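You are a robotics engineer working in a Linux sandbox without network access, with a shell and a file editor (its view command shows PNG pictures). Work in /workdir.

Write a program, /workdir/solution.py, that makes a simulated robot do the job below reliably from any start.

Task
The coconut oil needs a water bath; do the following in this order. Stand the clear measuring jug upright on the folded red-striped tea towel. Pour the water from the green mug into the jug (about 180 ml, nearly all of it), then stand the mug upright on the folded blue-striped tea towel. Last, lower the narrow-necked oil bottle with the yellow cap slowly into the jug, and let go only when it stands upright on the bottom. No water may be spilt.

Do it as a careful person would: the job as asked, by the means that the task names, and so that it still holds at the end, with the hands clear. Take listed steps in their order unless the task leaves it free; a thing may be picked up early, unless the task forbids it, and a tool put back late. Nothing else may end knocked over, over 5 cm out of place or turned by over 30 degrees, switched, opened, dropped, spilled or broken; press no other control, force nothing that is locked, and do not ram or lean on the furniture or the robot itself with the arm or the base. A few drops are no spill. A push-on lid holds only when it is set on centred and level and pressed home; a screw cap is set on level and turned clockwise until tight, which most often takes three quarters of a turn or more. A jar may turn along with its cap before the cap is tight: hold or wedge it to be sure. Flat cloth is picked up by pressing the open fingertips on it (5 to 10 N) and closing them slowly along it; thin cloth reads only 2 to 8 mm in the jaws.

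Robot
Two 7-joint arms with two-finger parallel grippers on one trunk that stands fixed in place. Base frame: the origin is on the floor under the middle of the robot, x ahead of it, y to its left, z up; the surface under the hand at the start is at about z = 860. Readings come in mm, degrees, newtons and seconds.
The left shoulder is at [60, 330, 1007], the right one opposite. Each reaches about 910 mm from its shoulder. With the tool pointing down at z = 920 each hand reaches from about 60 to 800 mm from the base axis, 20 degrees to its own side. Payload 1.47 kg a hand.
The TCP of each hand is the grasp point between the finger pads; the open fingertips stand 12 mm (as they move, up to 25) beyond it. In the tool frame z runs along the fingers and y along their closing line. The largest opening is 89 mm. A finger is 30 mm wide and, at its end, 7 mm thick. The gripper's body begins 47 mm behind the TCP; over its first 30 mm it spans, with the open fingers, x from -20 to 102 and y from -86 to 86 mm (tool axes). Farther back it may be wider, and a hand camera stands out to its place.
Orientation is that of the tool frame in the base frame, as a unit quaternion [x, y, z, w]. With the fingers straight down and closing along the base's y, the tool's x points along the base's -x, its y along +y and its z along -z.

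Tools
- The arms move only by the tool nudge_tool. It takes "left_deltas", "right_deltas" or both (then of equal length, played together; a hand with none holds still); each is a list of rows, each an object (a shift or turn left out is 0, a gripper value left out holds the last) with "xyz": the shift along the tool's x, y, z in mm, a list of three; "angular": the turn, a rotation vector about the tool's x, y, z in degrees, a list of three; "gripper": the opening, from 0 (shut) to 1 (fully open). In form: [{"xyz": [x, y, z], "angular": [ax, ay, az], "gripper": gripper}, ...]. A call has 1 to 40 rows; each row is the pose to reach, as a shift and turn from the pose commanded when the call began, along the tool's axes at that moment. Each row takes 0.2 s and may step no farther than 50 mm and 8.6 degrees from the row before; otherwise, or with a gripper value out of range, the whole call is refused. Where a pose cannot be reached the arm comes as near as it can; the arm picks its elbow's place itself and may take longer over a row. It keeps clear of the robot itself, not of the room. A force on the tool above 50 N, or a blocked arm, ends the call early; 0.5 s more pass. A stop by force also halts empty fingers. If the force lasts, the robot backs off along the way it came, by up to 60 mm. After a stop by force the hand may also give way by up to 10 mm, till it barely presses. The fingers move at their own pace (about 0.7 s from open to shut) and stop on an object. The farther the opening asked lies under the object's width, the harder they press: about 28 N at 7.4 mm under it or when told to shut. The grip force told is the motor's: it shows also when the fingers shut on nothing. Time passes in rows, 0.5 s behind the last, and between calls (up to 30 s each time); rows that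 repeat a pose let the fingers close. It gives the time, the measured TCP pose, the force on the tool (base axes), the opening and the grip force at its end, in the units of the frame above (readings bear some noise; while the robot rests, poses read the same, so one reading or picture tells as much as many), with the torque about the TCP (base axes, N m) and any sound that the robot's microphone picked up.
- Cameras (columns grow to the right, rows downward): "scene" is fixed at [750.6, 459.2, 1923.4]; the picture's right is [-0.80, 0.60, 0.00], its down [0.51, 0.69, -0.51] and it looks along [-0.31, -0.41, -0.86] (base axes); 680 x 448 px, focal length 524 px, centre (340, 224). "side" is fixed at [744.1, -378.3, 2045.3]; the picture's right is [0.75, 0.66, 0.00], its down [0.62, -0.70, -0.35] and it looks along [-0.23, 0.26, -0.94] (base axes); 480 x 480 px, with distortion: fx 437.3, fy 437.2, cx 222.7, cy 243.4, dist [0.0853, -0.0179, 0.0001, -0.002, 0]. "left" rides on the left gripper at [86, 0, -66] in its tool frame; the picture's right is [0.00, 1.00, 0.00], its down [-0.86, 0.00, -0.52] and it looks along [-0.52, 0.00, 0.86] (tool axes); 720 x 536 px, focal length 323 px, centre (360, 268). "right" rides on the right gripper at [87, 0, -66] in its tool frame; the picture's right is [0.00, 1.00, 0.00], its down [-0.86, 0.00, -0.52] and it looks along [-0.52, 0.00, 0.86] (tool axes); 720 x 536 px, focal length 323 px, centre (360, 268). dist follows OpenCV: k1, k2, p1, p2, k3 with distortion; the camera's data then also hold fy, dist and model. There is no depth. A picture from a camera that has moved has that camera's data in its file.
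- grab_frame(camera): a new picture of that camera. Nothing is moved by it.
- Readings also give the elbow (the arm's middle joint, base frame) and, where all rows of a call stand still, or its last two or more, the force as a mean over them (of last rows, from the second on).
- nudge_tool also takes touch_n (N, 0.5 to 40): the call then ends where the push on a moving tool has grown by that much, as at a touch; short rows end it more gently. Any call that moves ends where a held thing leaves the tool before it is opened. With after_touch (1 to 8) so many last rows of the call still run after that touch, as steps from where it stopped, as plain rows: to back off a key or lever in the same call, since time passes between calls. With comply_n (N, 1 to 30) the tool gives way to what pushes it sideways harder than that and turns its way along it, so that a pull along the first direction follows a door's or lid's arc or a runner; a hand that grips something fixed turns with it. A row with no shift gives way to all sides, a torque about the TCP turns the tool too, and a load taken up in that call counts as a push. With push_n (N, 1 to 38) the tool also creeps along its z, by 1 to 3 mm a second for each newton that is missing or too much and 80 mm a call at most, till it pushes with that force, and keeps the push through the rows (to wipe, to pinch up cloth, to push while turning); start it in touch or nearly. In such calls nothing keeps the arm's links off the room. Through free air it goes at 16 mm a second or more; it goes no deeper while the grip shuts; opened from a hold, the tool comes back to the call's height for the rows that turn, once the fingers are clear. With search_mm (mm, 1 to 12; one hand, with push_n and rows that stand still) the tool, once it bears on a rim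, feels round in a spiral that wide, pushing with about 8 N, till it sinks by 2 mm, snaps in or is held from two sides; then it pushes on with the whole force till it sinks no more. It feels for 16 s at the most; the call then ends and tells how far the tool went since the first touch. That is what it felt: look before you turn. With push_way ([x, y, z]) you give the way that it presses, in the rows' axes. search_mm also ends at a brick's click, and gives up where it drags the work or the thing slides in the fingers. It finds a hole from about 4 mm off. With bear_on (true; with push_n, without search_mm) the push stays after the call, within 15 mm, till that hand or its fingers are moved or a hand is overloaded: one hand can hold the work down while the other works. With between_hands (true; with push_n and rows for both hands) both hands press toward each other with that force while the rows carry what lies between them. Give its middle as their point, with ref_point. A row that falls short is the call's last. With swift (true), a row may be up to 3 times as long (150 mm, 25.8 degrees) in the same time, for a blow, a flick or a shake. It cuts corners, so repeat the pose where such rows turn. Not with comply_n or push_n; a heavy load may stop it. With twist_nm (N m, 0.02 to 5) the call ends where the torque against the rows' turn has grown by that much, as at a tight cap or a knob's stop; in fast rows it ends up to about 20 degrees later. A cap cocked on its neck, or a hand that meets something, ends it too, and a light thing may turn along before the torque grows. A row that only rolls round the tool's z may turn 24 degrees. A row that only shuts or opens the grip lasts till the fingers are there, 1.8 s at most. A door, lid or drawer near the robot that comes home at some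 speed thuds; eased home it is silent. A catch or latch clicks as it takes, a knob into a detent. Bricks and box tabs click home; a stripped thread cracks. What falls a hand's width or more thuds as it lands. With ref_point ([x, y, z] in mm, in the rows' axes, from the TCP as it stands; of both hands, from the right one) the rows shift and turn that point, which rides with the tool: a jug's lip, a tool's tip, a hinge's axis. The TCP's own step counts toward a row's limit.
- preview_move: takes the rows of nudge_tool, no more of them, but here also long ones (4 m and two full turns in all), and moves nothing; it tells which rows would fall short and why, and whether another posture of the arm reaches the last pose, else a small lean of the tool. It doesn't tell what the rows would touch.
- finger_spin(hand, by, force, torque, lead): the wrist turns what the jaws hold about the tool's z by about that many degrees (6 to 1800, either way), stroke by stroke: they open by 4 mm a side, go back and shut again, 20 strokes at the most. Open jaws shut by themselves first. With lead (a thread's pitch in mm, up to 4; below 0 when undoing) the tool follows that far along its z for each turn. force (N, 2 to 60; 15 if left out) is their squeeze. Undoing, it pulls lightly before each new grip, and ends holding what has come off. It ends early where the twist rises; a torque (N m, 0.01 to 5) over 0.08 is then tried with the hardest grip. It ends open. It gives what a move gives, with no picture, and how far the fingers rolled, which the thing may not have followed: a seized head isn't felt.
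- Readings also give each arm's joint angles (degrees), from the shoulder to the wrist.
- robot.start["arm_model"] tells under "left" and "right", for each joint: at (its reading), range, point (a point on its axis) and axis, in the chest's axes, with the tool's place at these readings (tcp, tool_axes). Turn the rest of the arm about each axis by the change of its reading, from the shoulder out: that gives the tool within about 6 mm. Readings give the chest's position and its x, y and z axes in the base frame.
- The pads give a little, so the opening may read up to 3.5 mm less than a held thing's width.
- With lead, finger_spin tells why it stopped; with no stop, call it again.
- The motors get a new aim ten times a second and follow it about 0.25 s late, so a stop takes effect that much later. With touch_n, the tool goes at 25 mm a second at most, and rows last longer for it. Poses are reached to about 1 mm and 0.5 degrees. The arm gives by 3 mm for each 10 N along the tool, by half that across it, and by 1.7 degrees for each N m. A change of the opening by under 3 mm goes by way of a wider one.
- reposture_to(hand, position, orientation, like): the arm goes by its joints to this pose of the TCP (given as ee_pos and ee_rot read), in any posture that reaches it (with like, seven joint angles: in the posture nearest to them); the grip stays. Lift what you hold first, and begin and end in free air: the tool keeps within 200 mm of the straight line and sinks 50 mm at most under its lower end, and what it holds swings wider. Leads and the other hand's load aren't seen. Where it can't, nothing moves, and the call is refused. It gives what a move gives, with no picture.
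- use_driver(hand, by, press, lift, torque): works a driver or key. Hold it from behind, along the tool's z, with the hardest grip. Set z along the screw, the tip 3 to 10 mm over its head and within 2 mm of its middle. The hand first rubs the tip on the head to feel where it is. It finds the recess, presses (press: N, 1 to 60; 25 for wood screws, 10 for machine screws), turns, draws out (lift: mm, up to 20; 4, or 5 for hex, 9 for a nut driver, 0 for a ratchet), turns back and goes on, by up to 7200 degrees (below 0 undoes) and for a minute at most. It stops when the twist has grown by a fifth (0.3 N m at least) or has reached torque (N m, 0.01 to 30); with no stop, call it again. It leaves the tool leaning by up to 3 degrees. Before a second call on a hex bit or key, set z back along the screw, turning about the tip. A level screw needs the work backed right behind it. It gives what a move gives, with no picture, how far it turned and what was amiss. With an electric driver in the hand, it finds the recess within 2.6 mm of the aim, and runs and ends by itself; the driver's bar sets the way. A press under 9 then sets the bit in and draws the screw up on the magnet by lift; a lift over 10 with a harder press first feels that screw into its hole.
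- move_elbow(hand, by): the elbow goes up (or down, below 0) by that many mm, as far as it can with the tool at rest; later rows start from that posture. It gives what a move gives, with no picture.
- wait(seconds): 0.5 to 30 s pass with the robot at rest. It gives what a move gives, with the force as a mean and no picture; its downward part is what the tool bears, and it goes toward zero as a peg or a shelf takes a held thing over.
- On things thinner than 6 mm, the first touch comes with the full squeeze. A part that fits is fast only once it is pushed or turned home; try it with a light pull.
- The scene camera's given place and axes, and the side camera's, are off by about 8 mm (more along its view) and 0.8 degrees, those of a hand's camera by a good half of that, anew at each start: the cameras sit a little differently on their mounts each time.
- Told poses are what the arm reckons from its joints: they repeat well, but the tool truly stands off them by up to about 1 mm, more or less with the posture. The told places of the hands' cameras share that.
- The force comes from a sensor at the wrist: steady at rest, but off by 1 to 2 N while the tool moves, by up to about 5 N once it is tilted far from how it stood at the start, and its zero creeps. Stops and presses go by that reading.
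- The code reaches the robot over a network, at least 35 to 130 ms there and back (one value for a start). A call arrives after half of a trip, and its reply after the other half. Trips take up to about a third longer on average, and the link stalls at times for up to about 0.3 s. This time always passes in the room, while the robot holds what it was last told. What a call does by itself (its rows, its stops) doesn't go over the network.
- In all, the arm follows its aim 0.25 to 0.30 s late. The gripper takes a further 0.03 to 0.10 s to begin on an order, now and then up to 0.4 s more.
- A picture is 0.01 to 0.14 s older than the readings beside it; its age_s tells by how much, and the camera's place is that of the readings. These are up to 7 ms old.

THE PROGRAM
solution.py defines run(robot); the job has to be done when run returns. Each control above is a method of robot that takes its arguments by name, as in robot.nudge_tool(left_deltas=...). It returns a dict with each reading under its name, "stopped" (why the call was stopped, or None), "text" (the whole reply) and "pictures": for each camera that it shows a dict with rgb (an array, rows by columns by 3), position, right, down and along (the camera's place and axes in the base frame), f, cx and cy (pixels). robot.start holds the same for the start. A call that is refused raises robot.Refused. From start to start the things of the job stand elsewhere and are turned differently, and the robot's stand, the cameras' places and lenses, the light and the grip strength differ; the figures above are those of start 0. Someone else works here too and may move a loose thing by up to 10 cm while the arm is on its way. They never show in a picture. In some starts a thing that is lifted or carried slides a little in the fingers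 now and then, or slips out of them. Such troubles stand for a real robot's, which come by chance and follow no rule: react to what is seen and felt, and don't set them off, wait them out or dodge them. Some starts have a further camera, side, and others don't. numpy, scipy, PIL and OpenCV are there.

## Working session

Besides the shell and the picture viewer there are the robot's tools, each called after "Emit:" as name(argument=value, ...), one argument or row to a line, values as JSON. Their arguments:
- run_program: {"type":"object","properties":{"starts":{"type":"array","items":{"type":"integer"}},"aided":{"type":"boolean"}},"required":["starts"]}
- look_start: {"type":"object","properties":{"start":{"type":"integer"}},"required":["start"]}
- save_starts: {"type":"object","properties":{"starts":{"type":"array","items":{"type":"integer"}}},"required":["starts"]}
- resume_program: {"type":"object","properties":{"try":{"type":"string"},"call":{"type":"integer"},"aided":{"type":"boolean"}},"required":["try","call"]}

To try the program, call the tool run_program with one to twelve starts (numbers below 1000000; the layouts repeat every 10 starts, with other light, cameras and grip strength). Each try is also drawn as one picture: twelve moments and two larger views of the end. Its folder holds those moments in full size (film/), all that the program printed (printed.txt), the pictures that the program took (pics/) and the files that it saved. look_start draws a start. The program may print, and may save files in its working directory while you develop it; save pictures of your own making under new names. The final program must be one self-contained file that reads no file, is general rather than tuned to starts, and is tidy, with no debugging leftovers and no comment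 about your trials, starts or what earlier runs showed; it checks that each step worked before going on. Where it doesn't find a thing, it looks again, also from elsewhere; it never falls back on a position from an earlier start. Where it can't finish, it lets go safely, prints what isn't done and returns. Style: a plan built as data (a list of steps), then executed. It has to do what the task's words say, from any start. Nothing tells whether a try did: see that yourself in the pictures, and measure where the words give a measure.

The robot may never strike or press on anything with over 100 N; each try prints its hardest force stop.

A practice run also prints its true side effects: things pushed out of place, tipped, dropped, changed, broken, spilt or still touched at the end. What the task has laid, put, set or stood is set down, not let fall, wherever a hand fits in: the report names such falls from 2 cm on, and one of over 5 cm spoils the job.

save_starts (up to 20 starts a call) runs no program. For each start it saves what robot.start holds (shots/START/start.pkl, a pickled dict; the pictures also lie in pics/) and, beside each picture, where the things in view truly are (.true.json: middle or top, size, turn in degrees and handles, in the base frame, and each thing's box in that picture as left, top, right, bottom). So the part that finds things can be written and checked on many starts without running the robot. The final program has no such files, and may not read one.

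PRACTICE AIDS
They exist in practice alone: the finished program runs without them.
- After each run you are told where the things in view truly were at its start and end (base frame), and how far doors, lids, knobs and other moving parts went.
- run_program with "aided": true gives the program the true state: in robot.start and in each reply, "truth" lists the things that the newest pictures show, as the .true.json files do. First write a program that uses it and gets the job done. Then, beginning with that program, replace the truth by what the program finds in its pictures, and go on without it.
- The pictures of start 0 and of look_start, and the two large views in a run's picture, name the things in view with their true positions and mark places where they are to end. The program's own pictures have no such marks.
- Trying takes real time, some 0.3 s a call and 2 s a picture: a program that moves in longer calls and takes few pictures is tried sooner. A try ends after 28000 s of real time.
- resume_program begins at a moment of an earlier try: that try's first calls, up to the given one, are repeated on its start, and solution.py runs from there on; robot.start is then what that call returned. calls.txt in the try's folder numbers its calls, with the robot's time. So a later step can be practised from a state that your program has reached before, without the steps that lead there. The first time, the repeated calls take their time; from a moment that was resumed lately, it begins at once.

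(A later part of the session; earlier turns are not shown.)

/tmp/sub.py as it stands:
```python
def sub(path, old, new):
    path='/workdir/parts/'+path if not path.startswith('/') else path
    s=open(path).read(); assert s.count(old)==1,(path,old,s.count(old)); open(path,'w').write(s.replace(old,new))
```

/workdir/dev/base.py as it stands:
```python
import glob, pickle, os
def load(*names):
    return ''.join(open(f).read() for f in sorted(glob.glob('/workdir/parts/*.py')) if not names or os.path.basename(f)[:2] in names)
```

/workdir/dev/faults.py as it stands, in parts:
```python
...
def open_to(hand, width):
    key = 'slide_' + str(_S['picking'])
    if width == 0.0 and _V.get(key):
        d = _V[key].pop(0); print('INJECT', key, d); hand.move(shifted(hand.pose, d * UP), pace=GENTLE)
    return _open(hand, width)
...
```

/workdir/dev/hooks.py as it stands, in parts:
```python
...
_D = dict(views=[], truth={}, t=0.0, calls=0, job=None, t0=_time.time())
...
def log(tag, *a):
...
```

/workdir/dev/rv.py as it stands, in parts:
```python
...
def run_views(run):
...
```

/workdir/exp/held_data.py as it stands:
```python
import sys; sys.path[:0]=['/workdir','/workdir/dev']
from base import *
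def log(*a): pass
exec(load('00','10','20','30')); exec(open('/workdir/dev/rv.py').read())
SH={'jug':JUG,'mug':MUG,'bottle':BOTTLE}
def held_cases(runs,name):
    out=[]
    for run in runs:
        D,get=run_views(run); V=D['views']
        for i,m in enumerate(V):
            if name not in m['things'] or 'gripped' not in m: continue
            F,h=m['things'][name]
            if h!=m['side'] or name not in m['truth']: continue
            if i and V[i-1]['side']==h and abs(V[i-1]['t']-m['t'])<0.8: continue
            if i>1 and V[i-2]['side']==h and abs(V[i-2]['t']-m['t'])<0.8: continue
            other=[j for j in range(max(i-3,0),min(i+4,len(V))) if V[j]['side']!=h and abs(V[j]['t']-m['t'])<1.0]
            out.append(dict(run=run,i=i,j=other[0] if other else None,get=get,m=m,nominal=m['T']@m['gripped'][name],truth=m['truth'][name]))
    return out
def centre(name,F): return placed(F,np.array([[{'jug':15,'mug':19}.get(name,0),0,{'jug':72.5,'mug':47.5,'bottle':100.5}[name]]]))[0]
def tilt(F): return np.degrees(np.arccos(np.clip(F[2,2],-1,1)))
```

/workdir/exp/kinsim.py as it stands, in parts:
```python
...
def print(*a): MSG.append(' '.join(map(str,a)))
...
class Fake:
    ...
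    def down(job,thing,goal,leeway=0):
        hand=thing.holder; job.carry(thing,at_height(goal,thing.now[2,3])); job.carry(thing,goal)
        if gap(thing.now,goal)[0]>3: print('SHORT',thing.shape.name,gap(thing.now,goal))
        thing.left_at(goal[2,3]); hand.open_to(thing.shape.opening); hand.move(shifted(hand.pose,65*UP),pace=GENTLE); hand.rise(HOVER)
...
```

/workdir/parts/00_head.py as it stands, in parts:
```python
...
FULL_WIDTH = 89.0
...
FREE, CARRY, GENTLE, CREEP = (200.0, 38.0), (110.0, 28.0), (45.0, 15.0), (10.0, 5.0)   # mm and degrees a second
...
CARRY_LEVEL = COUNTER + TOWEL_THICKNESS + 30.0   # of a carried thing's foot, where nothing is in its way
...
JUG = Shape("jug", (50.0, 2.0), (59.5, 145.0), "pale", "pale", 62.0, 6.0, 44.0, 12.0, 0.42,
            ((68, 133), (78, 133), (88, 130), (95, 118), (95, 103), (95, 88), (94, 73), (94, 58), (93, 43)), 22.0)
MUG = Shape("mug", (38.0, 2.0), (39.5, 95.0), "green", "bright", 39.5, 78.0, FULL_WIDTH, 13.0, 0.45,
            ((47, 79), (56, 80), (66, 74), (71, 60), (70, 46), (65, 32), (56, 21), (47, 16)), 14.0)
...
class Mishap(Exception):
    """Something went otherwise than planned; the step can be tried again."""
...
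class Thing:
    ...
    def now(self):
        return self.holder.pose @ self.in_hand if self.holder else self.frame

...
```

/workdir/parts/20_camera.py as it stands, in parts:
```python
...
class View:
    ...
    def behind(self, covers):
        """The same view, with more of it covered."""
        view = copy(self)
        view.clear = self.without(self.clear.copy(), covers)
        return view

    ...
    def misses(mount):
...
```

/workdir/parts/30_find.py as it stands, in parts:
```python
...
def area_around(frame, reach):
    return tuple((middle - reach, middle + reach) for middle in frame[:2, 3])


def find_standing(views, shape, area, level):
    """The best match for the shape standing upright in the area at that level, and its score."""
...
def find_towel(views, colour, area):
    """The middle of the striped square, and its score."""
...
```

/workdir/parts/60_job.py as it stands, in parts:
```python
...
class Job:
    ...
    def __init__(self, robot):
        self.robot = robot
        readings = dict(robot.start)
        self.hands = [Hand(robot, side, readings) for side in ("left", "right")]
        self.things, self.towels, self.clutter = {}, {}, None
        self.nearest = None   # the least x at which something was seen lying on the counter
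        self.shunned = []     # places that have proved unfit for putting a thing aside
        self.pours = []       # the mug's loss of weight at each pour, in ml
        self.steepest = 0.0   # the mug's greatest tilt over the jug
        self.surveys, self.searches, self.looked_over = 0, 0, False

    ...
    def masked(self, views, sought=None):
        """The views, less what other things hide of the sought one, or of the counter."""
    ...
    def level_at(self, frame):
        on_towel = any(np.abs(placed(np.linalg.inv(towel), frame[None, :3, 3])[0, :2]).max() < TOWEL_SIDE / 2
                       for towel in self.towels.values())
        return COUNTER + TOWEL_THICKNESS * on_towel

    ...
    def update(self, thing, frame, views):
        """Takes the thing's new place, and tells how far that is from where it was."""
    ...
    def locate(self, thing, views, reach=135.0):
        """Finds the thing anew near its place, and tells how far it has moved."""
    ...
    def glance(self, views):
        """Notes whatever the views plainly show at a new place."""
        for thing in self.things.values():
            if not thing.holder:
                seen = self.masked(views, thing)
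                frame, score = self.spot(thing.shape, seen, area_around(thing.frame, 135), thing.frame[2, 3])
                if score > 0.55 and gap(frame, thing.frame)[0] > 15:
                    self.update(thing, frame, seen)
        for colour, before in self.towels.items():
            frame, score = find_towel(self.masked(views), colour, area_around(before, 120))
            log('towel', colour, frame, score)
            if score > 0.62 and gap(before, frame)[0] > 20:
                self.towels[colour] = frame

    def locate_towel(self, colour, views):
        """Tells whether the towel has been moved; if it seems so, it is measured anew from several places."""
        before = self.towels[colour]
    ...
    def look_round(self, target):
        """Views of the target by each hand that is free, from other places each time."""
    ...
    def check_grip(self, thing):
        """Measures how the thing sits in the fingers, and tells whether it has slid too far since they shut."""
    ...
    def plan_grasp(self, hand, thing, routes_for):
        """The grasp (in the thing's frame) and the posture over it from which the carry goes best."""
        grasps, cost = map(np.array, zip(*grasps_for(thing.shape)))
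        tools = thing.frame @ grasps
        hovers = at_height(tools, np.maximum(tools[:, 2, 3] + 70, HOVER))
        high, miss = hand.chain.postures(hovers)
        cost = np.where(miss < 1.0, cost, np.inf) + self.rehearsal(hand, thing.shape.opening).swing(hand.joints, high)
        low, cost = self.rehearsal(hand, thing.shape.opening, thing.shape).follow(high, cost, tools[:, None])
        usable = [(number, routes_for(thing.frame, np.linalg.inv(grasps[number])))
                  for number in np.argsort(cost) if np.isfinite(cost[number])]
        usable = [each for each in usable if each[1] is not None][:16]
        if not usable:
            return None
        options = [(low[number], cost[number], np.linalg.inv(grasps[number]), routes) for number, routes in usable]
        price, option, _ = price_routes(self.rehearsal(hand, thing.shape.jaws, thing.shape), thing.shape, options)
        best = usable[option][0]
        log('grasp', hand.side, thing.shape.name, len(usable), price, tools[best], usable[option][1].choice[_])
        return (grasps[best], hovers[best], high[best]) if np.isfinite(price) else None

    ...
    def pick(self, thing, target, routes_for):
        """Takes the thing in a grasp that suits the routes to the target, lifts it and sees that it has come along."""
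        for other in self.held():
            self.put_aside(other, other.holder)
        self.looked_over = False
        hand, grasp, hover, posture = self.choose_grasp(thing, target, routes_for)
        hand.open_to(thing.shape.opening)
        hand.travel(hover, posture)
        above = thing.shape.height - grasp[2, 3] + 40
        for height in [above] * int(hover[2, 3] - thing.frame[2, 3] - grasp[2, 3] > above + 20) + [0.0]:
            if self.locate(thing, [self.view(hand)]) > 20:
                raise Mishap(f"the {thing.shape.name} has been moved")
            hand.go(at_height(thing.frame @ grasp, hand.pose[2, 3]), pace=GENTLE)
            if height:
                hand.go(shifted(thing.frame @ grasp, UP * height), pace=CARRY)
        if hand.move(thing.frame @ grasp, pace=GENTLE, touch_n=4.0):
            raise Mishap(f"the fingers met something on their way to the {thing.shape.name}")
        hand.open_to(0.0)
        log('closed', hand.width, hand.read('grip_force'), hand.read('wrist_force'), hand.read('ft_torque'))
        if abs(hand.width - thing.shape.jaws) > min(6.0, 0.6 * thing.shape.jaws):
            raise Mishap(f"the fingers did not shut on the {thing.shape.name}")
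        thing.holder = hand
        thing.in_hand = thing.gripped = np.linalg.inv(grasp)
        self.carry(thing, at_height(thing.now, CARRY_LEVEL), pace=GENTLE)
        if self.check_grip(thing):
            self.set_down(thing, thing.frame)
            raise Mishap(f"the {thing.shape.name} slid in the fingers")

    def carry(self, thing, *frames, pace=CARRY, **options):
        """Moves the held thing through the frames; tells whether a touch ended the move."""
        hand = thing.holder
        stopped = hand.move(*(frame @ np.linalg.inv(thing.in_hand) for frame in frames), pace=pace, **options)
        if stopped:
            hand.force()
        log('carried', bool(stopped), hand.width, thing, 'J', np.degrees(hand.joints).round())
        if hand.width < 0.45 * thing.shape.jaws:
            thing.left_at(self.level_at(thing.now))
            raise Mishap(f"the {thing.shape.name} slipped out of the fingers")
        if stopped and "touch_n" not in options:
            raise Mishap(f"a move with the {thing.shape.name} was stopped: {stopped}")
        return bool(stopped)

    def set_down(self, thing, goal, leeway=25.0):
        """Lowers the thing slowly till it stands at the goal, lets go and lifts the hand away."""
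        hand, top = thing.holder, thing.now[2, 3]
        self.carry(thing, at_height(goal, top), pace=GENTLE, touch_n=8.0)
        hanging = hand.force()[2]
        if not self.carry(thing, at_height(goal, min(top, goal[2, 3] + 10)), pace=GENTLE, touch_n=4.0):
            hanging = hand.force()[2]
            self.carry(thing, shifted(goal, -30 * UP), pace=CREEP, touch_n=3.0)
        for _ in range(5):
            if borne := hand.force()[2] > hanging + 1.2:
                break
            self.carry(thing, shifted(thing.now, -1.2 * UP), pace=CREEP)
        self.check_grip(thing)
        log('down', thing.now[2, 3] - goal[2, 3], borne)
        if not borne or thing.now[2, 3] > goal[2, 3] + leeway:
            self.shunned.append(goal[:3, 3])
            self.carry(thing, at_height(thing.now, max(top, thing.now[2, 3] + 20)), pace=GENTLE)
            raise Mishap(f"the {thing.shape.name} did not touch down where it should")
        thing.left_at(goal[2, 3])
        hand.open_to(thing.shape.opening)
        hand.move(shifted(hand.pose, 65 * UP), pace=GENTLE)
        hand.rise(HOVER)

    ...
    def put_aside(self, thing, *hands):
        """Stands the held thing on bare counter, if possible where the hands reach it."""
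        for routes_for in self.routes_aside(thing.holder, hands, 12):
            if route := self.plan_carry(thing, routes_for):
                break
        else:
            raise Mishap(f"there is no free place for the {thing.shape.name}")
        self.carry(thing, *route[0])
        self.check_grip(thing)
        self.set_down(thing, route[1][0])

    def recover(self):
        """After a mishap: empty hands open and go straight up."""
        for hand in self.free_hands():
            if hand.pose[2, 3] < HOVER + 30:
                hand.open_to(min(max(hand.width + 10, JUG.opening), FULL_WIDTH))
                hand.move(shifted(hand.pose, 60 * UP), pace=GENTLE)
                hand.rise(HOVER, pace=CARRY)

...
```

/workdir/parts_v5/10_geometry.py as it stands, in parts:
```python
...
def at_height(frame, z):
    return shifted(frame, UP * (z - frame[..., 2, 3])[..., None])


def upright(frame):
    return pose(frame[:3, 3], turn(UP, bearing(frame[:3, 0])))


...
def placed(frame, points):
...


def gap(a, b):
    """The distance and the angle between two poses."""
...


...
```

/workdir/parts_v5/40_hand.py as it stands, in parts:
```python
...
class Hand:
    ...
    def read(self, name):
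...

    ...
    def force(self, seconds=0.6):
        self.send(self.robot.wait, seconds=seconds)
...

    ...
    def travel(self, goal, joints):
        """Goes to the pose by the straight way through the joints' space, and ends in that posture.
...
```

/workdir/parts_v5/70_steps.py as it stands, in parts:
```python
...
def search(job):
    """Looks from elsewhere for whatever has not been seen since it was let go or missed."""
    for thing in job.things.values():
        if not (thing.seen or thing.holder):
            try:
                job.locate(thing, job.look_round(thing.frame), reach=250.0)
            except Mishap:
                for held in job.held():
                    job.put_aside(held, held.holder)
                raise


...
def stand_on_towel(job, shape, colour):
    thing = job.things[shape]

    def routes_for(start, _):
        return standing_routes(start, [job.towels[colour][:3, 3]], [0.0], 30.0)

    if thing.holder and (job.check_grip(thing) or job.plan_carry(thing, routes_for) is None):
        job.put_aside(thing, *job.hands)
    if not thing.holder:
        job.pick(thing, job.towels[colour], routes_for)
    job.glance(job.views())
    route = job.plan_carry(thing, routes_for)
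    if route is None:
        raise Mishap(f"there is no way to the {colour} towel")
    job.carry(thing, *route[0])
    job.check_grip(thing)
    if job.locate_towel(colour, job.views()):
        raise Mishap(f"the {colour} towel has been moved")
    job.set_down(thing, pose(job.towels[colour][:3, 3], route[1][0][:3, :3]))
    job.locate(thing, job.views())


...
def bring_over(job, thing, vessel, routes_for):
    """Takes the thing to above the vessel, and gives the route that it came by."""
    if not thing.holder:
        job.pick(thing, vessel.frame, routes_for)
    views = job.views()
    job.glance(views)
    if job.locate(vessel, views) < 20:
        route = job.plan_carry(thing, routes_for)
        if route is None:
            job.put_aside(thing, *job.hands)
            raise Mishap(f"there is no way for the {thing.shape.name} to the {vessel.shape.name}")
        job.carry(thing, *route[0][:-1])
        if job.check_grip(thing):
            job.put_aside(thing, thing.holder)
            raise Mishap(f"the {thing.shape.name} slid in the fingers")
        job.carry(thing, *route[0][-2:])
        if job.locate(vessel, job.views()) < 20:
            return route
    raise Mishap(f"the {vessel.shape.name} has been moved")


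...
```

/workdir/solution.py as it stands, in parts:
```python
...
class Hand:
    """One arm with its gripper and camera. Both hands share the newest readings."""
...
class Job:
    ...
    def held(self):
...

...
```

Emit:
resume_program(
  try="023_start34",
  call=193,
  aided=true,
)

```text
start 34: the program ran to its end; ended at 338 s after 10 calls; force stops 0; side effects: none; picture: runs/024_start34/film.png
truly, at the start (base frame, mm): measuring jug middle [455.0, 134.0, 932.0], turned -166.0 degrees; folded tea towel middle [381.0, -67.0, 868.0], turned 77.0 degrees; mug middle [369.0, -459.0, 907.0], turned -133.0 degrees; folded tea towel middle [480.0, 357.0, 868.0], turned 144.0 degrees; oil bottle middle [564.0, -25.0, 960.0], turned -40.0 degrees; jug top [469.0, 138.0, 864.0], turned -166.0 degrees; oil bottle cap middle [564.0, -25.0, 1055.0], turned -40.0 degrees; tea cup middle [737.0, -212.0, 1068.0], turned -176.0 degrees; small dip bowl middle [625.0, -136.0, 879.0], turned -84.0 degrees
truly, at the end (base frame, mm): measuring jug middle [368.0, -71.0, 949.0], turned -164.0 degrees; folded tea towel middle [381.0, -67.0, 868.0], turned 77.0 degrees; mug middle [374.0, 142.0, 907.0], turned -178.0 degrees; folded tea towel middle [480.0, 357.0, 868.0], turned 144.0 degrees; oil bottle middle [564.0, -25.0, 960.0], turned -40.0 degrees; jug top [382.0, -67.0, 881.0], turned -164.0 degrees; oil bottle cap middle [564.0, -25.0, 1055.0], turned -40.0 degrees; small dip bowl middle [625.0, -136.0, 879.0], turned -84.0 degrees; aluminium pot middle [818.0, 102.0, 927.0], turned -90.0 degrees; aluminium pot lid middle [818.0, 99.0, 983.0], turned -90.0 degrees; wide serving bowl middle [818.0, 102.0, 895.0], turned -90.0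 degrees
weight [ 0.3  0.4 -2.9]
touch 0.8 True [ 5.2 -0.3  0.5] [ 0.3  0.3 -2.7] 320.9 [0.26, 0.36, -2.85]
touch 1.2 False [-0.8 39.8 -0.4] [ 0.3  0.5 -2.6] 323.6 [0.26, 0.36, -2.85]
touch 1.6 False [60.2  0.4  0.1] [ 0.3  0.3 -2.5] 327.5 [0.26, 0.36, -2.85]
touch 2.0 False [-0.7 -0.8  0.3] [ 0.5  0.6 -2.8] 331.1 [0.26, 0.36, -2.85]
weight [ 0.4  0.6 -2.5]
opened stopped in row 6 (left hand): the force on the tool changed by as much as was asked; the commanded pose now lies on the row's line, as far along as the tool got [ 9.   0.3 -5.6] [0.3 0.4 0.4]
real 796 cpu 1 MB 197
```

```bash
cd /workdir; export OMP_NUM_THREADS=1; grep -n "guesses = 1.5" parts/20_camera.py; cat > /tmp/t1.py <<'E'
exec(open('/workdir/exp/held_data.py').read())
np.set_printoptions(precision=1,suppress=True)
D,get=run_views('023_start34'); V=D['views']
for a in (58,62,66):
    m=V[a]; views=[get(i) for i in range(a,a+4)]
    mk=[v.behind([placed(F,SH[k].hull) for k,(F,h) in m['things'].items()]) for v in views]
    for c in ('red','blue'):
        f,s=find_towel(mk,c,area_around(m['towels'][c],120)); print(c,f[:3,3],round(s,2),m['truth'][c][0])
    for lv in (860.,877.):
        f,s=find_standing(views,MUG,area_around(m['things']['mug'][0],250),lv); print(' mug',f[:3,3],round(s,2),m['truth']['mug'])
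cv2.imwrite('viz/a.png',np.hstack([get(i).rgb[...,::-1] for i in (57,60)]))
E
python3 /tmp/t1.py; grep -h "towel red\|towel blue" runs/023_*/log.txt | awk '{print $5, $(NF-0)}' | head -0; for f in runs/023_start3[127]/log.txt; do grep -A1 "closed" $f | grep closed | cut -c1-90; done | head -4
```

```text
132:    guesses = 1.5 * MOUNT_SPREAD * np.vstack([np.zeros(6), np.eye(3, 6), -np.eye(3, 6)])
red [383. -65. 877.] 0.46 [381. -67. 859.]
blue [497. 439. 877.] 0.61 [493. 431. 859.]
 mug [481.8 306.9 860. ] 0.58 (array([482.7, 307.2, 860. ]), -136.0, 0, array([469., 294., 907.]))
 mug [477.2 306.9 877. ] 0.37 (array([482.7, 307.2, 860. ]), -136.0, 0, array([469., 294., 907.]))
red [383. -65. 877.] 0.45 [381. -67. 859.]
blue [494. 439. 877.] 0.62 [493. 431. 859.]
 mug [481.4 307.8 860. ] 0.57 (array([482.7, 307.2, 860. ]), -136.0, 0, array([469., 294., 907.]))
 mug [479.6 307.6 877. ] 0.42 (array([482.7, 307.2, 860. ]), -136.0, 0, array([469., 294., 907.]))
red [383. -68. 877.] 0.46 [381. -67. 859.]
blue [494. 439. 877.] 0.6 [493. 431. 859.]
 mug [482.  307.2 860. ] 0.6 (array([482.7, 307.2, 860. ]), -136.0, 0, array([469., 294., 907.]))
 mug [476.2 307.1 877. ] 0.37 (array([482.7, 307.2, 860. ]), -136.0, 0, array([469., 294., 907.]))
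[104s #63 v20] closed 5.40 26.9 [-0.7  0.   0.3] [-0.  -0.1 -0. ] 
[176s #110 v33] closed 77.90 27.8 [-0.1  0.1 -0.2] [0. 0. 0.] 
[281s #170 v51] closed 76.80 28.3 [-0.7 -0.1  0. ] [ 0.  -0.1 -0. ] 
[338s #212 v64] closed 34.30 27.7 [0.1 0.  0. ] [0. 0. 0.] 
```

View /workdir/viz/a.png

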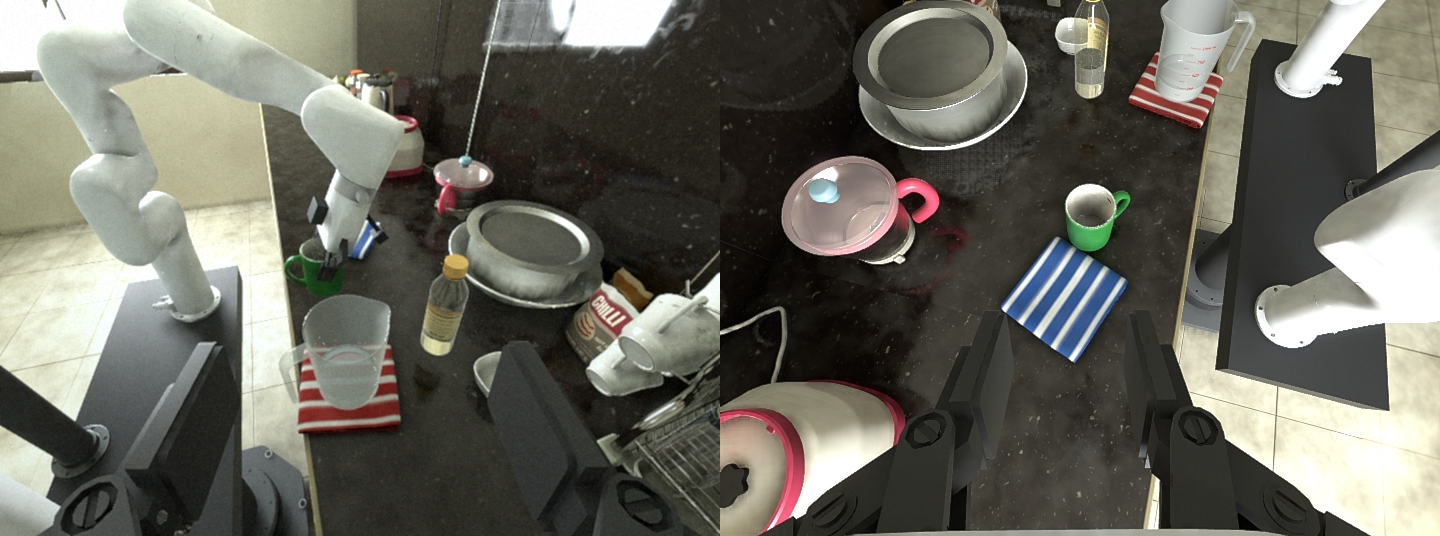

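```bash
cd /workdir; export OMP_NUM_THREADS=1; python3 - <<'E'
exec(open('/tmp/sub.py').read())
sub('60_job.py','''                    self.update(thing, frame, seen)
        for colour, before in self.towels.items():
            frame, score = find_towel(self.masked(views), colour, area_around(before, 120))
            log('towel', colour, frame, score)
            if score > 0.62 and gap(before, frame)[0] > 20:
''','''                    self.update(thing, frame, seen)
        self.glance_at_towels(views, 0.62)

    def glance_at_towels(self, views, least_score):
        for colour, before in self.towels.items():
            frame, score = find_towel(self.masked(views), colour, area_around(before, 120))
            log('towel', colour, frame, score)
            if score > least_score and gap(before, frame)[0] > 20:
''')
sub('70_steps.py','''            try:
                job.locate(thing, job.look_round(thing.frame), reach=250.0)
''','''            views = job.look_round(thing.frame)
            job.glance_at_towels(views, 0.42)
            try:
                job.locate(thing, views, reach=250.0)
''')
sub('60_job.py','''        if stopped:
            hand.force()
        log(''','''        if stopped:
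            hand.force()
        log(''')
sub('60_job.py','''    def set_down(self, thing, goal, leeway=25.0):
''','''    def convey(self, thing, way):
        """Takes the held thing along a way.

        Low over the counter the hand goes slowly and feels its load, so as not to drag or knock what has slid down.
        """
        for frame in way:
            if max(gap(thing.now, frame)) < 2.0:
                continue
            if max(thing.now[2, 3], frame[2, 3]) > CARRY_LEVEL + 40:
                self.carry(thing, frame)
                continue
            for touch in (1.8, 2.0, 2.5, 4.0):
                if not self.carry(thing, frame, pace=GENTLE, touch_n=touch):
                    break
                self.check_grip(thing)
                if thing.now[2, 3] < self.level_at(thing.now) + 10:
                    self.set_down(thing, upright(at_height(thing.now, self.level_at(thing.now))))
                    raise Mishap(f"the {thing.shape.name} slid down in the fingers")
            else:
                raise Mishap(f"something is in the way of the {thing.shape.name}")

    def set_down(self, thing, goal, leeway=25.0):
''')
sub('60_job.py','''        self.carry(thing, *route[0])
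        self.check_grip(thing)
        self.set_down(thing, route[1][0])''','''        self.convey(thing, route[0])
        self.check_grip(thing)
        self.set_down(thing, route[1][0])''')
sub('70_steps.py','''    job.carry(thing, *route[0])
''','''    job.convey(thing, route[0])
''')
sub('70_steps.py','''        job.carry(thing, *route[0][:-1])
''','''        job.convey(thing, route[0][:-1])
''')
sub('70_steps.py','''        job.carry(thing, *route[0][-2:])
''','''        job.convey(thing, route[0][-2:])
''')
sub('60_job.py','''hand.open_to(min(max(hand.width + 10, JUG.opening), FULL_WIDTH))''','''hand.open_to(hand.width + 14)''')
# a grasp that has failed is liked less
sub('60_job.py','''        self.pours = []  ''','''        self.misses = []      # tool poses at which a grasp has failed
        self.pours = []  ''')
sub('60_job.py','''        tools = thing.frame @ grasps
        hovers''','''        tools = thing.frame @ grasps
        cost = cost + 5.0 * sum(np.maximum(*gap(tools, missed)) < 14.0 for missed in self.misses)
        hovers''')
sub('60_job.py','''        hand.open_to(thing.shape.opening)
        hand.travel(hover, posture)
''','''        self.misses.append(thing.frame @ grasp)
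        hand.open_to(thing.shape.opening)
        hand.travel(hover, posture)
''')
sub('60_job.py','''        thing.holder = hand
        thing.in_hand = thing.gripped''','''        self.misses.pop()
        thing.holder = hand
        thing.in_hand = thing.gripped''')
E
cat dev/faults.py
```

```text
# ---- fault injection (dev only)
import os as _os
def _ticket():
    for n in range(1000):
        try: _os.mkdir(f'/workdir/exp/tickets/{n}'); return n
        except FileExistsError: pass
_VARS = eval(open('/workdir/exp/variants.txt').read())
_V = dict(_VARS[_ticket() % len(_VARS)]); print('VARIANT', _V)
_S = dict(picking=None, frozen=False)
_pick, _open, _glance, _ltowel, _down, _carry = Job.pick, Hand.open_to, Job.glance, Job.locate_towel, Job.set_down, Job.plan_carry
def _free_spot(job, near, dist):
    spots = np.array([near[:3, 3] * (1, 1, 0) + COUNTER * UP + dist * heading(float(a)) for a in range(0, 360, 15)])
    room = job.rehearsal(job.hands[0], 0.0, JUG).room(np.column_stack([spots + 30 * UP, np.zeros(len(spots))]))
    return spots[np.argmax(np.where(spots[:, 0] > 370, room, -1))]
def pick(job, thing, target, routes_for):
    _S['picking'] = thing.shape.name
    _pick(job, thing, target, routes_for)
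    if _V.get('offtowel') == thing.shape.name:
        _V.pop('offtowel'); _S['true'] = job.towels['red']
        job.towels['red'] = pose(_free_spot(job, job.towels['red'], 175.0)); _S['frozen'] = True
        Job.level_at = lambda job, f, g=Job.level_at: COUNTER if gap(f, job.towels['red'])[0] < 60 and job.towels['red'][2, 3] < 865 else COUNTER + 17 if gap(f, _S['true'])[0] < 60 else g(job, f)
        raise Mishap('INJECTED jug off towel')
def open_to(hand, width):
    key = 'slide_' + str(_S['picking'])
    if width == 0.0 and _V.get(key):
        d = _V[key].pop(0); print('INJECT', key, d); hand.move(shifted(hand.pose, d * UP), pace=GENTLE)
    return _open(hand, width)
def glance(job, views):
    keep = dict(job.towels); _glance(job, views)
    if _S['frozen']: job.towels = keep
    for c, name in (('red', 'jug'), ('blue', 'mug')):
        if _V.get('towel_' + c) and any(t.shape.name == name and abs(t.holder.outward - 1) < 1 + 9 * (name == 'jug') for t in job.held()):
            job.towels[c] = shifted(job.towels[c], np.array(_V.pop('towel_' + c), float)); print('INJECT towel', c)
    if _V.get('giveup') and any(t.shape.name == _V['giveup'] for t in job.held()): raise Mishap('INJECTED for ever')
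def locate_towel(job, colour, views):
    return False if _S['frozen'] else _ltowel(job, colour, views)
def set_down(job, thing, goal, **k):
    _down(job, thing, goal, **k)
    if _S['frozen'] and thing.shape is JUG: _S['frozen'] = False; job.towels['red'] = _S['true']; print('INJECT towel back')
Job.pick, Hand.open_to, Job.glance, Job.locate_towel, Job.set_down = pick, open_to, glance, locate_towel, set_down
```

```bash
cd /workdir; export OMP_NUM_THREADS=1; cat > dev/slips.py <<'E'

# ---- injected slips (dev only)
_LAYOUTS = {(388, -476): [('mug', 'blue', 8)], (408, -505): [('mug', 'blue', 22)], (439, -470): [('mug', 'blue', -5)],
            (399, -518): [('mug', None, 50), ('mug', 'blue', -45)], (533, -583): [('jug', None, 40), ('bottle', None, 40)],
            (505, -500): [('jug', 'red', 15)], (361, -503): [('mug', None, 50), ('mug', 'blue', 32)]}
_play = Hand.play
def _slip(hand, poses, **options):
    job = _D['job']
    if 'slips' not in _D:
        c = _D['truth']['mug'][3][:2]; _D['slips'] = next((list(v) for k, v in _LAYOUTS.items() if np.linalg.norm(c - k) < 5), []); print('VARIANT', _D['slips'])
    thing = next((t for t in job.held() if t.holder is hand), None)
    if _D['slips'] and thing and thing.shape.name == _D['slips'][0][0] and options.get('touch_n') in (1.8, 2.0, 2.5):
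        _, colour, d = _D['slips'][0]
        for i, p in enumerate(poses):
            f = p @ thing.in_hand
            if (np.abs(placed(np.linalg.inv(job.towels[colour]), f[None, :3, 3])[0, :2]).max() - 76 < d + 3) if colour else (np.linalg.norm((f - thing.frame)[:2, 3]) > d):
                if s := _play(hand, poses[:i + 1], **options): return s
                print('INJECT slip', _D['slips'].pop(0), f[:3, 3]); hand.open_to(hand.width + 7); hand.open_to(0.0)
                return 'INJECTED'
    return _play(hand, poses, **options)
Hand.play = _slip
E
cat parts/*.py dev/hooks.py dev/slips.py > solution.py; python3 -c "import ast;ast.parse(open('solution.py').read())"; (python3 exp/kinsim.py 0 3 > /tmp/k1.txt &  python3 exp/kinsim.py 3 6 > /tmp/k2.txt; wait); cut -c1-220 /tmp/k1.txt /tmp/k2.txt
```

```text
0 OK  mug [ 531. -532.] -74 red [ 390. -186.] lj:0.4 rm:21.4 lm:0.4 rb:6.7  8s
1 OK  mug [ 423. -517.] 140 red [ 460. -182.] lj:0.6 rm:21.7 lm:0.4 rb:2.4  8s
2 OK  mug [ 445. -488.] 109 red [ 425. -177.] lj:0.5 rm:22.3 lm:0.4 rb:7.2  8s
3 OK  mug [ 407. -501.] -115 red [ 445. -191.] lj:0.5 rm:21.0 lm:0.4 rb:7.4  9s
4 OK  mug [ 382. -445.] -133 red [381. -67.] lj:0.4 rm:21.3 lm:0.4 rb:inf lb:2.4  9s
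5 OK  mug [ 520. -569.] -47 red [ 433. -137.] lj:0.5 rm:22.3 lm:0.4 rb:8.3  6s
```

Emit:
run_program(
  starts=[30,34,39,36,31,32,83,35,37,28],
  aided=true,
)

```text
start 30: the program ran to its end; ended at 486 s after 282 calls; force stops 0; side effects: none; picture: runs/025_start30/film.png
truly, at the start (base frame, mm): measuring jug middle [462.0, 93.0, 932.0], turned 162.0 degrees; folded tea towel middle [390.0, -186.0, 868.0], turned -29.0 degrees; mug middle [536.0, -550.0, 907.0], turned -74.0 degrees; folded tea towel middle [513.0, 342.0, 868.0], turned 121.0 degrees; oil bottle middle [730.0, -147.0, 960.0], turned -86.0 degrees; jug top [476.0, 89.0, 864.0], turned 162.0 degrees; oil bottle cap middle [730.0, -147.0, 1055.0], turned -86.0 degrees; tea cup middle [737.0, -262.0, 1068.0], turned -176.0 degrees
truly, at the end (base frame, mm): measuring jug middle [377.0, -181.0, 949.0], turned 162.0 degrees; folded tea towel middle [390.0, -187.0, 868.0], turned -29.0 degrees; mug middle [530.0, 331.0, 924.0], turned -44.0 degrees; folded tea towel middle [513.0, 342.0, 868.0], turned 121.0 degrees; oil bottle middle [392.0, -189.0, 981.0], turned -56.0 degrees; jug top [391.0, -186.0, 881.0], turned 162.0 degrees; oil bottle cap middle [392.0, -189.0, 1076.0], turned -56.0 degrees
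truly, parts that move: beater turns from 0 (shut) to 360 (open) degrees: -0 at the start, -0 to -0 on the way, -0 at the end; grinder speed dial turns from 0 (shut) to 120 (open) degrees: 0 at the start, 0 to 0 on the way, 0 at the end; drive coupler turns from 0 (shut) to 360 (open) degrees: 0 at the start, 0 to 0 on the way, 0 at the end
VARIANT []
stand the mug on the blue towel: the mug has been moved
All is done.
real 1457 cpu 35 MB 392

start 34: the program ran to its end; ended at 443 s after 271 calls; force stops 0; side effects: none; picture: runs/025_start34/film.png
truly, at the start (base frame, mm): measuring jug middle [455.0, 134.0, 932.0], turned -166.0 degrees; folded tea towel middle [381.0, -67.0, 868.0], turned 77.0 degrees; mug middle [369.0, -459.0, 907.0], turned -133.0 degrees; folded tea towel middle [480.0, 357.0, 868.0], turned 144.0 degrees; oil bottle middle [564.0, -25.0, 960.0], turned -40.0 degrees; jug top [469.0, 138.0, 864.0], turned -166.0 degrees; oil bottle cap middle [564.0, -25.0, 1055.0], turned -40.0 degrees; tea cup middle [737.0, -212.0, 1068.0], turned -176.0 degrees; small dip bowl middle [625.0, -136.0, 879.0], turned -84.0 degrees
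truly, at the end (base frame, mm): measuring jug middle [365.0, -70.0, 949.0], turned -165.0 degrees; folded tea towel middle [381.0, -67.0, 868.0], turned 77.0 degrees; mug middle [463.0, 362.0, 924.0], turned -178.0 degrees; folded tea towel middle [481.0, 357.0, 868.0], turned 144.0 degrees; oil bottle middle [381.0, -68.0, 981.0], turned -40.0 degrees; jug top [379.0, -66.0, 881.0], turned -165.0 degrees; oil bottle cap middle [381.0, -68.0, 1076.0], turned -40.0 degrees
truly, parts that move: beater turns from 0 (shut) to 360 (open) degrees: -0 at the start, -0 to -0 on the way, -0 at the end
VARIANT []
All is done.
real 1401 cpu 32 MB 379

start 39: the program ran to its end; ended at 437 s after 277 calls; force stops 0; side effects: none; picture: runs/025_start39/film.png
truly, at the start (base frame, mm): measuring jug middle [421.0, 171.0, 932.0], turned 99.0 degrees; folded tea towel middle [446.0, -94.0, 868.0], turned -156.0 degrees; mug middle [503.0, -416.0, 907.0], turned -22.0 degrees; folded tea towel middle [500.0, 401.0, 868.0], turned -136.0 degrees; oil bottle middle [602.0, 40.0, 960.0], turned 21.0 degrees; jug top [423.0, 157.0, 864.0], turned 99.0 degrees; oil bottle cap middle [602.0, 40.0, 1055.0], turned 21.0 degrees
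truly, at the end (base frame, mm): measuring jug middle [441.0, -79.0, 949.0], turned 100.0 degrees; folded tea towel middle [447.0, -95.0, 868.0], turned -156.0 degrees; mug middle [513.0, 391.0, 924.0], turned -40.0 degrees; folded tea towel middle [500.0, 401.0, 868.0], turned -136.0 degrees; oil bottle middle [444.0, -93.0, 981.0], turned 21.0 degrees; jug top [444.0, -93.0, 881.0], turned 100.0 degrees; oil bottle cap middle [444.0, -93.0, 1076.0], turned 21.0 degrees
truly, parts that move: beater turns from 0 (shut) to 360 (open) degrees: -0 at the start, -0 to -0 on the way, -0 at the end; grinder speed dial turns from 0 (shut) to 120 (open) degrees: 0 at the start, 0 to 0 on the way, 0 at the end
VARIANT []
stand the jug on the red towel: the jug has been moved
All is done.
real 1490 cpu 32 MB 385

start 36: the program ran to its end; ended at 560 s after 344 calls; force stops 0; side effects: mug green tipped; picture: runs/025_start36/film.png
truly, at the start (base frame, mm): measuring jug middle [483.0, 80.0, 932.0], turned 160.0 degrees; folded tea towel middle [429.0, -170.0, 868.0], turned 23.0 degrees; mug middle [388.0, -476.0, 907.0], turned 55.0 degrees; folded tea towel middle [499.0, 366.0, 868.0], turned -92.0 degrees; oil bottle middle [730.0, -97.0, 960.0], turned -86.0 degrees; jug top [497.0, 75.0, 864.0], turned 160.0 degrees; oil bottle cap middle [730.0, -97.0, 1055.0], turned -86.0 degrees; tea cup middle [737.0, -212.0, 1068.0], turned -176.0 degrees
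truly, at the end (base frame, mm): measuring jug middle [416.0, -166.0, 949.0], turned 160.0 degrees; folded tea towel middle [429.0, -172.0, 868.0], turned 23.0 degrees; mug middle [520.0, 229.0, 891.0], turned 17.0 degrees; folded tea towel middle [502.0, 375.0, 868.0], turned -94.0 degrees; oil bottle middle [730.0, -97.0, 960.0], turned -86.0 degrees; jug top [430.0, -171.0, 881.0], turned 160.0 degrees
truly, parts that move: beater turns from 0 (shut) to 360 (open) degrees: -0 at the start, -0 to -0 on the way, -0 at the end; drive coupler turns from 0 (shut) to 360 (open) degrees: 0 at the start, 0 to 0 on the way, 0 at the end
VARIANT [('mug', 'blue', 8)]
INJECT slip ('mug', 'blue', 8) [468.8 282.2 906.7]
stand the mug on the blue towel: the mug slid down in the fingers
look for what is missing: the mug is not seen standing
look for what is missing: the mug is not seen standing
look for what is missing: the mug is not seen standing
look for what is missing: the mug is not seen standing
look for what is missing: the mug is not seen standing
look for what is missing: the mug is not seen standing
look for what is missing: the mug is not seen standing
look for what is missing: the mug is not seen standing
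Not done: look for what is missing; stand the jug on the red towel; pour the mug's water into the jug; stand the mug on the blue towel; lower the bottle into the jug; take the hands clear and look it all over
real 1699 cpu 39 MB 378

start 31: the program ran to its end; ended at 517 s after 332 calls; force stops 0; side effects: mug green tipped; mug green was dropped, not set down; picture: runs/025_start31/film.png
truly, at the start (base frame, mm): measuring jug middle [591.0, 88.0, 932.0], turned -91.0 degrees; folded tea towel middle [460.0, -182.0, 868.0], turned 94.0 degrees; mug middle [408.0, -505.0, 907.0], turned 140.0 degrees; folded tea towel middle [549.0, 308.0, 868.0], turned 151.0 degrees; oil bottle middle [659.0, -60.0, 960.0], turned -13.0 degrees; jug top [591.0, 103.0, 864.0], turned -91.0 degrees; oil bottle cap middle [659.0, -60.0, 1055.0], turned -13.0 degrees
truly, at the end (base frame, mm): measuring jug middle [458.0, -196.0, 949.0], turned -94.0 degrees; folded tea towel middle [461.0, -183.0, 868.0], turned 94.0 degrees; mug middle [418.0, 248.0, 891.0], turned -93.0 degrees; folded tea towel middle [558.0, 324.0, 868.0], turned 145.0 degrees; oil bottle middle [659.0, -60.0, 960.0], turned -13.0 degrees; jug top [459.0, -181.0, 881.0], turned -94.0 degrees
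truly, parts that move: beater turns from 0 (shut) to 360 (open) degrees: -0 at the start, -0 to -0 on the way, -0 at the end
VARIANT [('mug', 'blue', 22)]
INJECT slip ('mug', 'blue', 22) [506.3 220.  906.9]
stand the mug on the blue towel: the mug slipped out of the fingers
look for what is missing: the mug is not seen standing
look for what is missing: the mug is not seen standing
look for what is missing: the mug is not seen standing
look for what is missing: the mug is not seen standing
look for what is missing: the mug is not seen standing
look for what is missing: the mug is not seen standing
look for what is missing: the mug is not seen standing
look for what is missing: the mug is not seen standing
Not done: look for what is missing; stand the jug on the red towel; pour the mug's water into the jug; stand the mug on the blue towel; lower the bottle into the jug; take the hands clear and look it all over
real 1647 cpu 35 MB 386

start 32: the program ran to its end; ended at 569 s after 348 calls; force stops 0; side effects: none; picture: runs/025_start32/film.png
truly, at the start (base frame, mm): measuring jug middle [429.0, 136.0, 932.0], turned 88.0 degrees; folded tea towel middle [425.0, -177.0, 868.0], turned 179.0 degrees; mug middle [439.0, -470.0, 907.0], turned 109.0 degrees; folded tea towel middle [498.0, 428.0, 868.0], turned -39.0 degrees; oil bottle middle [730.0, -97.0, 960.0], turned -86.0 degrees; jug top [428.0, 121.0, 864.0], turned 88.0 degrees
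truly, at the end (base frame, mm): measuring jug middle [424.0, -162.0, 949.0], turned 87.0 degrees; folded tea towel middle [426.0, -178.0, 868.0], turned 179.0 degrees; mug middle [517.0, 419.0, 924.0], turned -29.0 degrees; folded tea towel middle [496.0, 429.0, 868.0], turned -40.0 degrees; oil bottle middle [423.0, -174.0, 981.0], turned -86.0 degrees; jug top [423.0, -177.0, 881.0], turned 87.0 degrees; oil bottle cap middle [423.0, -174.0, 1076.0], turned -86.0 degrees
truly, parts that move: beater turns from 0 (shut) to 360 (open) degrees: -0 at the start, -0 to -0 on the way, -0 at the end; grinder speed dial turns from 0 (shut) to 120 (open) degrees: 0 at the start, 0 to 0 on the way, 0 at the end; drive coupler turns from 0 (shut) to 360 (open) degrees: 0 at the start, 0 to 0 on the way, 0 at the end
VARIANT [('mug', 'blue', -5)]
stand the mug on the blue towel: the mug has been moved
INJECT slip ('mug', 'blue', -5) [481.  360.4 907. ]
stand the mug on the blue towel: the mug slid down in the fingers
All is done.
real 1895 cpu 37 MB 379

start 83: the program ran to its end; ended at 558 s after 326 calls; force stops 0; side effects: spilled 8 ml or g; something was spilt; picture: runs/025_start83/film.png
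truly, at the start (base frame, mm): measuring jug middle [456.0, 135.0, 932.0], turned 166.0 degrees; folded tea towel middle [445.0, -191.0, 868.0], turned -20.0 degrees; mug middle [399.0, -518.0, 907.0], turned -115.0 degrees; folded tea towel middle [493.0, 360.0, 868.0], turned -13.0 degrees; oil bottle middle [730.0, -97.0, 960.0], turned -86.0 degrees; jug top [470.0, 132.0, 864.0], turned 166.0 degrees
truly, at the end (base frame, mm): measuring jug middle [433.0, -184.0, 949.0], turned 167.0 degrees; folded tea towel middle [445.0, -192.0, 868.0], turned -20.0 degrees; mug middle [501.0, 340.0, 924.0], turned -1.0 degrees; folded tea towel middle [490.0, 359.0, 868.0], turned -13.0 degrees; oil bottle middle [452.0, -193.0, 981.0], turned -86.0 degrees; jug top [448.0, -187.0, 881.0], turned 167.0 degrees; oil bottle cap middle [452.0, -193.0, 1076.0], turned -86.0 degrees
truly, parts that move: beater turns from 0 (shut) to 360 (open) degrees: -0 at the start, -0 to -0 on the way, -0 at the end; grinder speed dial turns from 0 (shut) to 120 (open) degrees: 0 at the start, 0 to 0 on the way, 0 at the end
VARIANT [('mug', None, 50), ('mug', 'blue', -45)]
INJECT slip ('mug', None, 50) [ 419.8 -450.4  907. ]
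pour the mug's water into the jug: the mug slipped out of the fingers
INJECT slip ('mug', 'blue', -45) [489.1 340.1 907. ]
stand the mug on the blue towel: the mug slid down in the fingers
All is done.
real 1935 cpu 40 MB 391

start 35: the program ran to its end; ended at 581 s after 361 calls; force stops 0; side effects: none; picture: runs/025_start35/film.png
truly, at the start (base frame, mm): measuring jug middle [385.0, 155.0, 932.0], turned 119.0 degrees; folded tea towel middle [433.0, -137.0, 868.0], turned 93.0 degrees; mug middle [533.0, -583.0, 907.0], turned -47.0 degrees; folded tea towel middle [439.0, 421.0, 868.0], turned 95.0 degrees; oil bottle middle [730.0, -97.0, 960.0], turned -86.0 degrees; jug top [392.0, 142.0, 864.0], turned 119.0 degrees
truly, at the end (base frame, mm): measuring jug middle [424.0, -122.0, 949.0], turned 125.0 degrees; folded tea towel middle [433.0, -138.0, 868.0], turned 93.0 degrees; mug middle [456.0, 430.0, 924.0], turned 27.0 degrees; folded tea towel middle [439.0, 421.0, 868.0], turned 95.0 degrees; oil bottle middle [429.0, -133.0, 981.0], turned -77.0 degrees; jug top [432.0, -134.0, 881.0], turned 125.0 degrees; oil bottle cap middle [429.0, -133.0, 1076.0], turned -77.0 degrees
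truly, parts that move: beater turns from 0 (shut) to 360 (open) degrees: -0 at the start, -0 to -0 on the way, -0 at the end; grinder speed dial turns from 0 (shut) to 120 (open) degrees: 0 at the start, 0 to 0 on the way, 0 at the end; drive coupler turns from 0 (shut) to 360 (open) degrees: 0 at the start, 0 to 0 on the way, 0 at the end
VARIANT [('jug', None, 40), ('bottle', None, 40)]
INJECT slip ('jug', None, 40) [398.   99.7 907.3]
stand the jug on the red towel: the jug slipped out of the fingers
INJECT slip ('bottle', None, 40) [ 686.8 -105.4  937. ]
lower the bottle into the jug: the bottle slipped out of the fingers
All is done.
real 1799 cpu 36 MB 391

start 37: the program ran to its end; ended at 467 s after 296 calls; force stops 0; side effects: none; picture: runs/025_start37/film.png
truly, at the start (base frame, mm): measuring jug middle [430.0, 103.0, 932.0], turned 127.0 degrees; folded tea towel middle [398.0, -182.0, 868.0], turned 45.0 degrees; mug middle [505.0, -500.0, 907.0], turned -104.0 degrees; folded tea towel middle [426.0, 333.0, 868.0], turned 175.0 degrees; oil bottle middle [730.0, -147.0, 960.0], turned -86.0 degrees; jug top [439.0, 91.0, 864.0], turned 127.0 degrees
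truly, at the end (base frame, mm): measuring jug middle [389.0, -170.0, 949.0], turned 130.0 degrees; folded tea towel middle [400.0, -180.0, 868.0], turned 45.0 degrees; mug middle [444.0, 333.0, 924.0], turned -20.0 degrees; folded tea towel middle [426.0, 333.0, 868.0], turned 175.0 degrees; oil bottle middle [402.0, -187.0, 981.0], turned -86.0 degrees; jug top [399.0, -181.0, 881.0], turned 130.0 degrees; oil bottle cap middle [402.0, -187.0, 1076.0], turned -86.0 degrees
truly, parts that move: beater turns from 0 (shut) to 360 (open) degrees: -0 at the start, -0 to -0 on the way, -0 at the end; grinder speed dial turns from 0 (shut) to 120 (open) degrees: 0 at the start, 0 to 0 on the way, 0 at the end
VARIANT [('jug', 'red', 15)]
stand the jug on the red towel: the jug has been moved
INJECT slip ('jug', 'red', 15) [414.9 -68.6 908.5]
All is done.
real 1527 cpu 35 MB 385

start 28: the program ran to its end; ended at 547 s after 344 calls; force stops 0; side effects: none; picture: runs/025_start28/film.png
truly, at the start (base frame, mm): measuring jug middle [369.0, 124.0, 932.0], turned 104.0 degrees; folded tea towel middle [370.0, -127.0, 868.0], turned 33.0 degrees; mug middle [361.0, -503.0, 907.0], turned -144.0 degrees; folded tea towel middle [419.0, 373.0, 868.0], turned 128.0 degrees; oil bottle middle [730.0, -97.0, 960.0], turned -86.0 degrees; jug top [373.0, 110.0, 864.0], turned 104.0 degrees; oil bottle cap middle [730.0, -97.0, 1055.0], turned -86.0 degrees; tea cup middle [737.0, -212.0, 1068.0], turned -176.0 degrees
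truly, at the end (base frame, mm): measuring jug middle [368.0, -114.0, 949.0], turned 103.0 degrees; folded tea towel middle [369.0, -127.0, 868.0], turned 33.0 degrees; mug middle [415.0, 398.0, 924.0], turned -175.0 degrees; folded tea towel middle [423.0, 400.0, 868.0], turned 123.0 degrees; oil bottle middle [371.0, -129.0, 981.0], turned -86.0 degrees; jug top [371.0, -128.0, 881.0], turned 103.0 degrees; oil bottle cap middle [371.0, -129.0, 1076.0], turned -86.0 degrees
truly, parts that move: grinder speed dial turns from 0 (shut) to 120 (open) degrees: 0 at the start, 0 to 0 on the way, 0 at the end
VARIANT [('mug', None, 50), ('mug', 'blue', 32)]
INJECT slip ('mug', None, 50) [ 375.4 -432.9  907. ]
pour the mug's water into the jug: the mug slipped out of the fingers
INJECT slip ('mug', 'blue', 32) [391.9 226.2 908. ]
stand the mug on the blue towel: the mug slipped out of the fingers
All is done.
real 1739 cpu 42 MB 385
```

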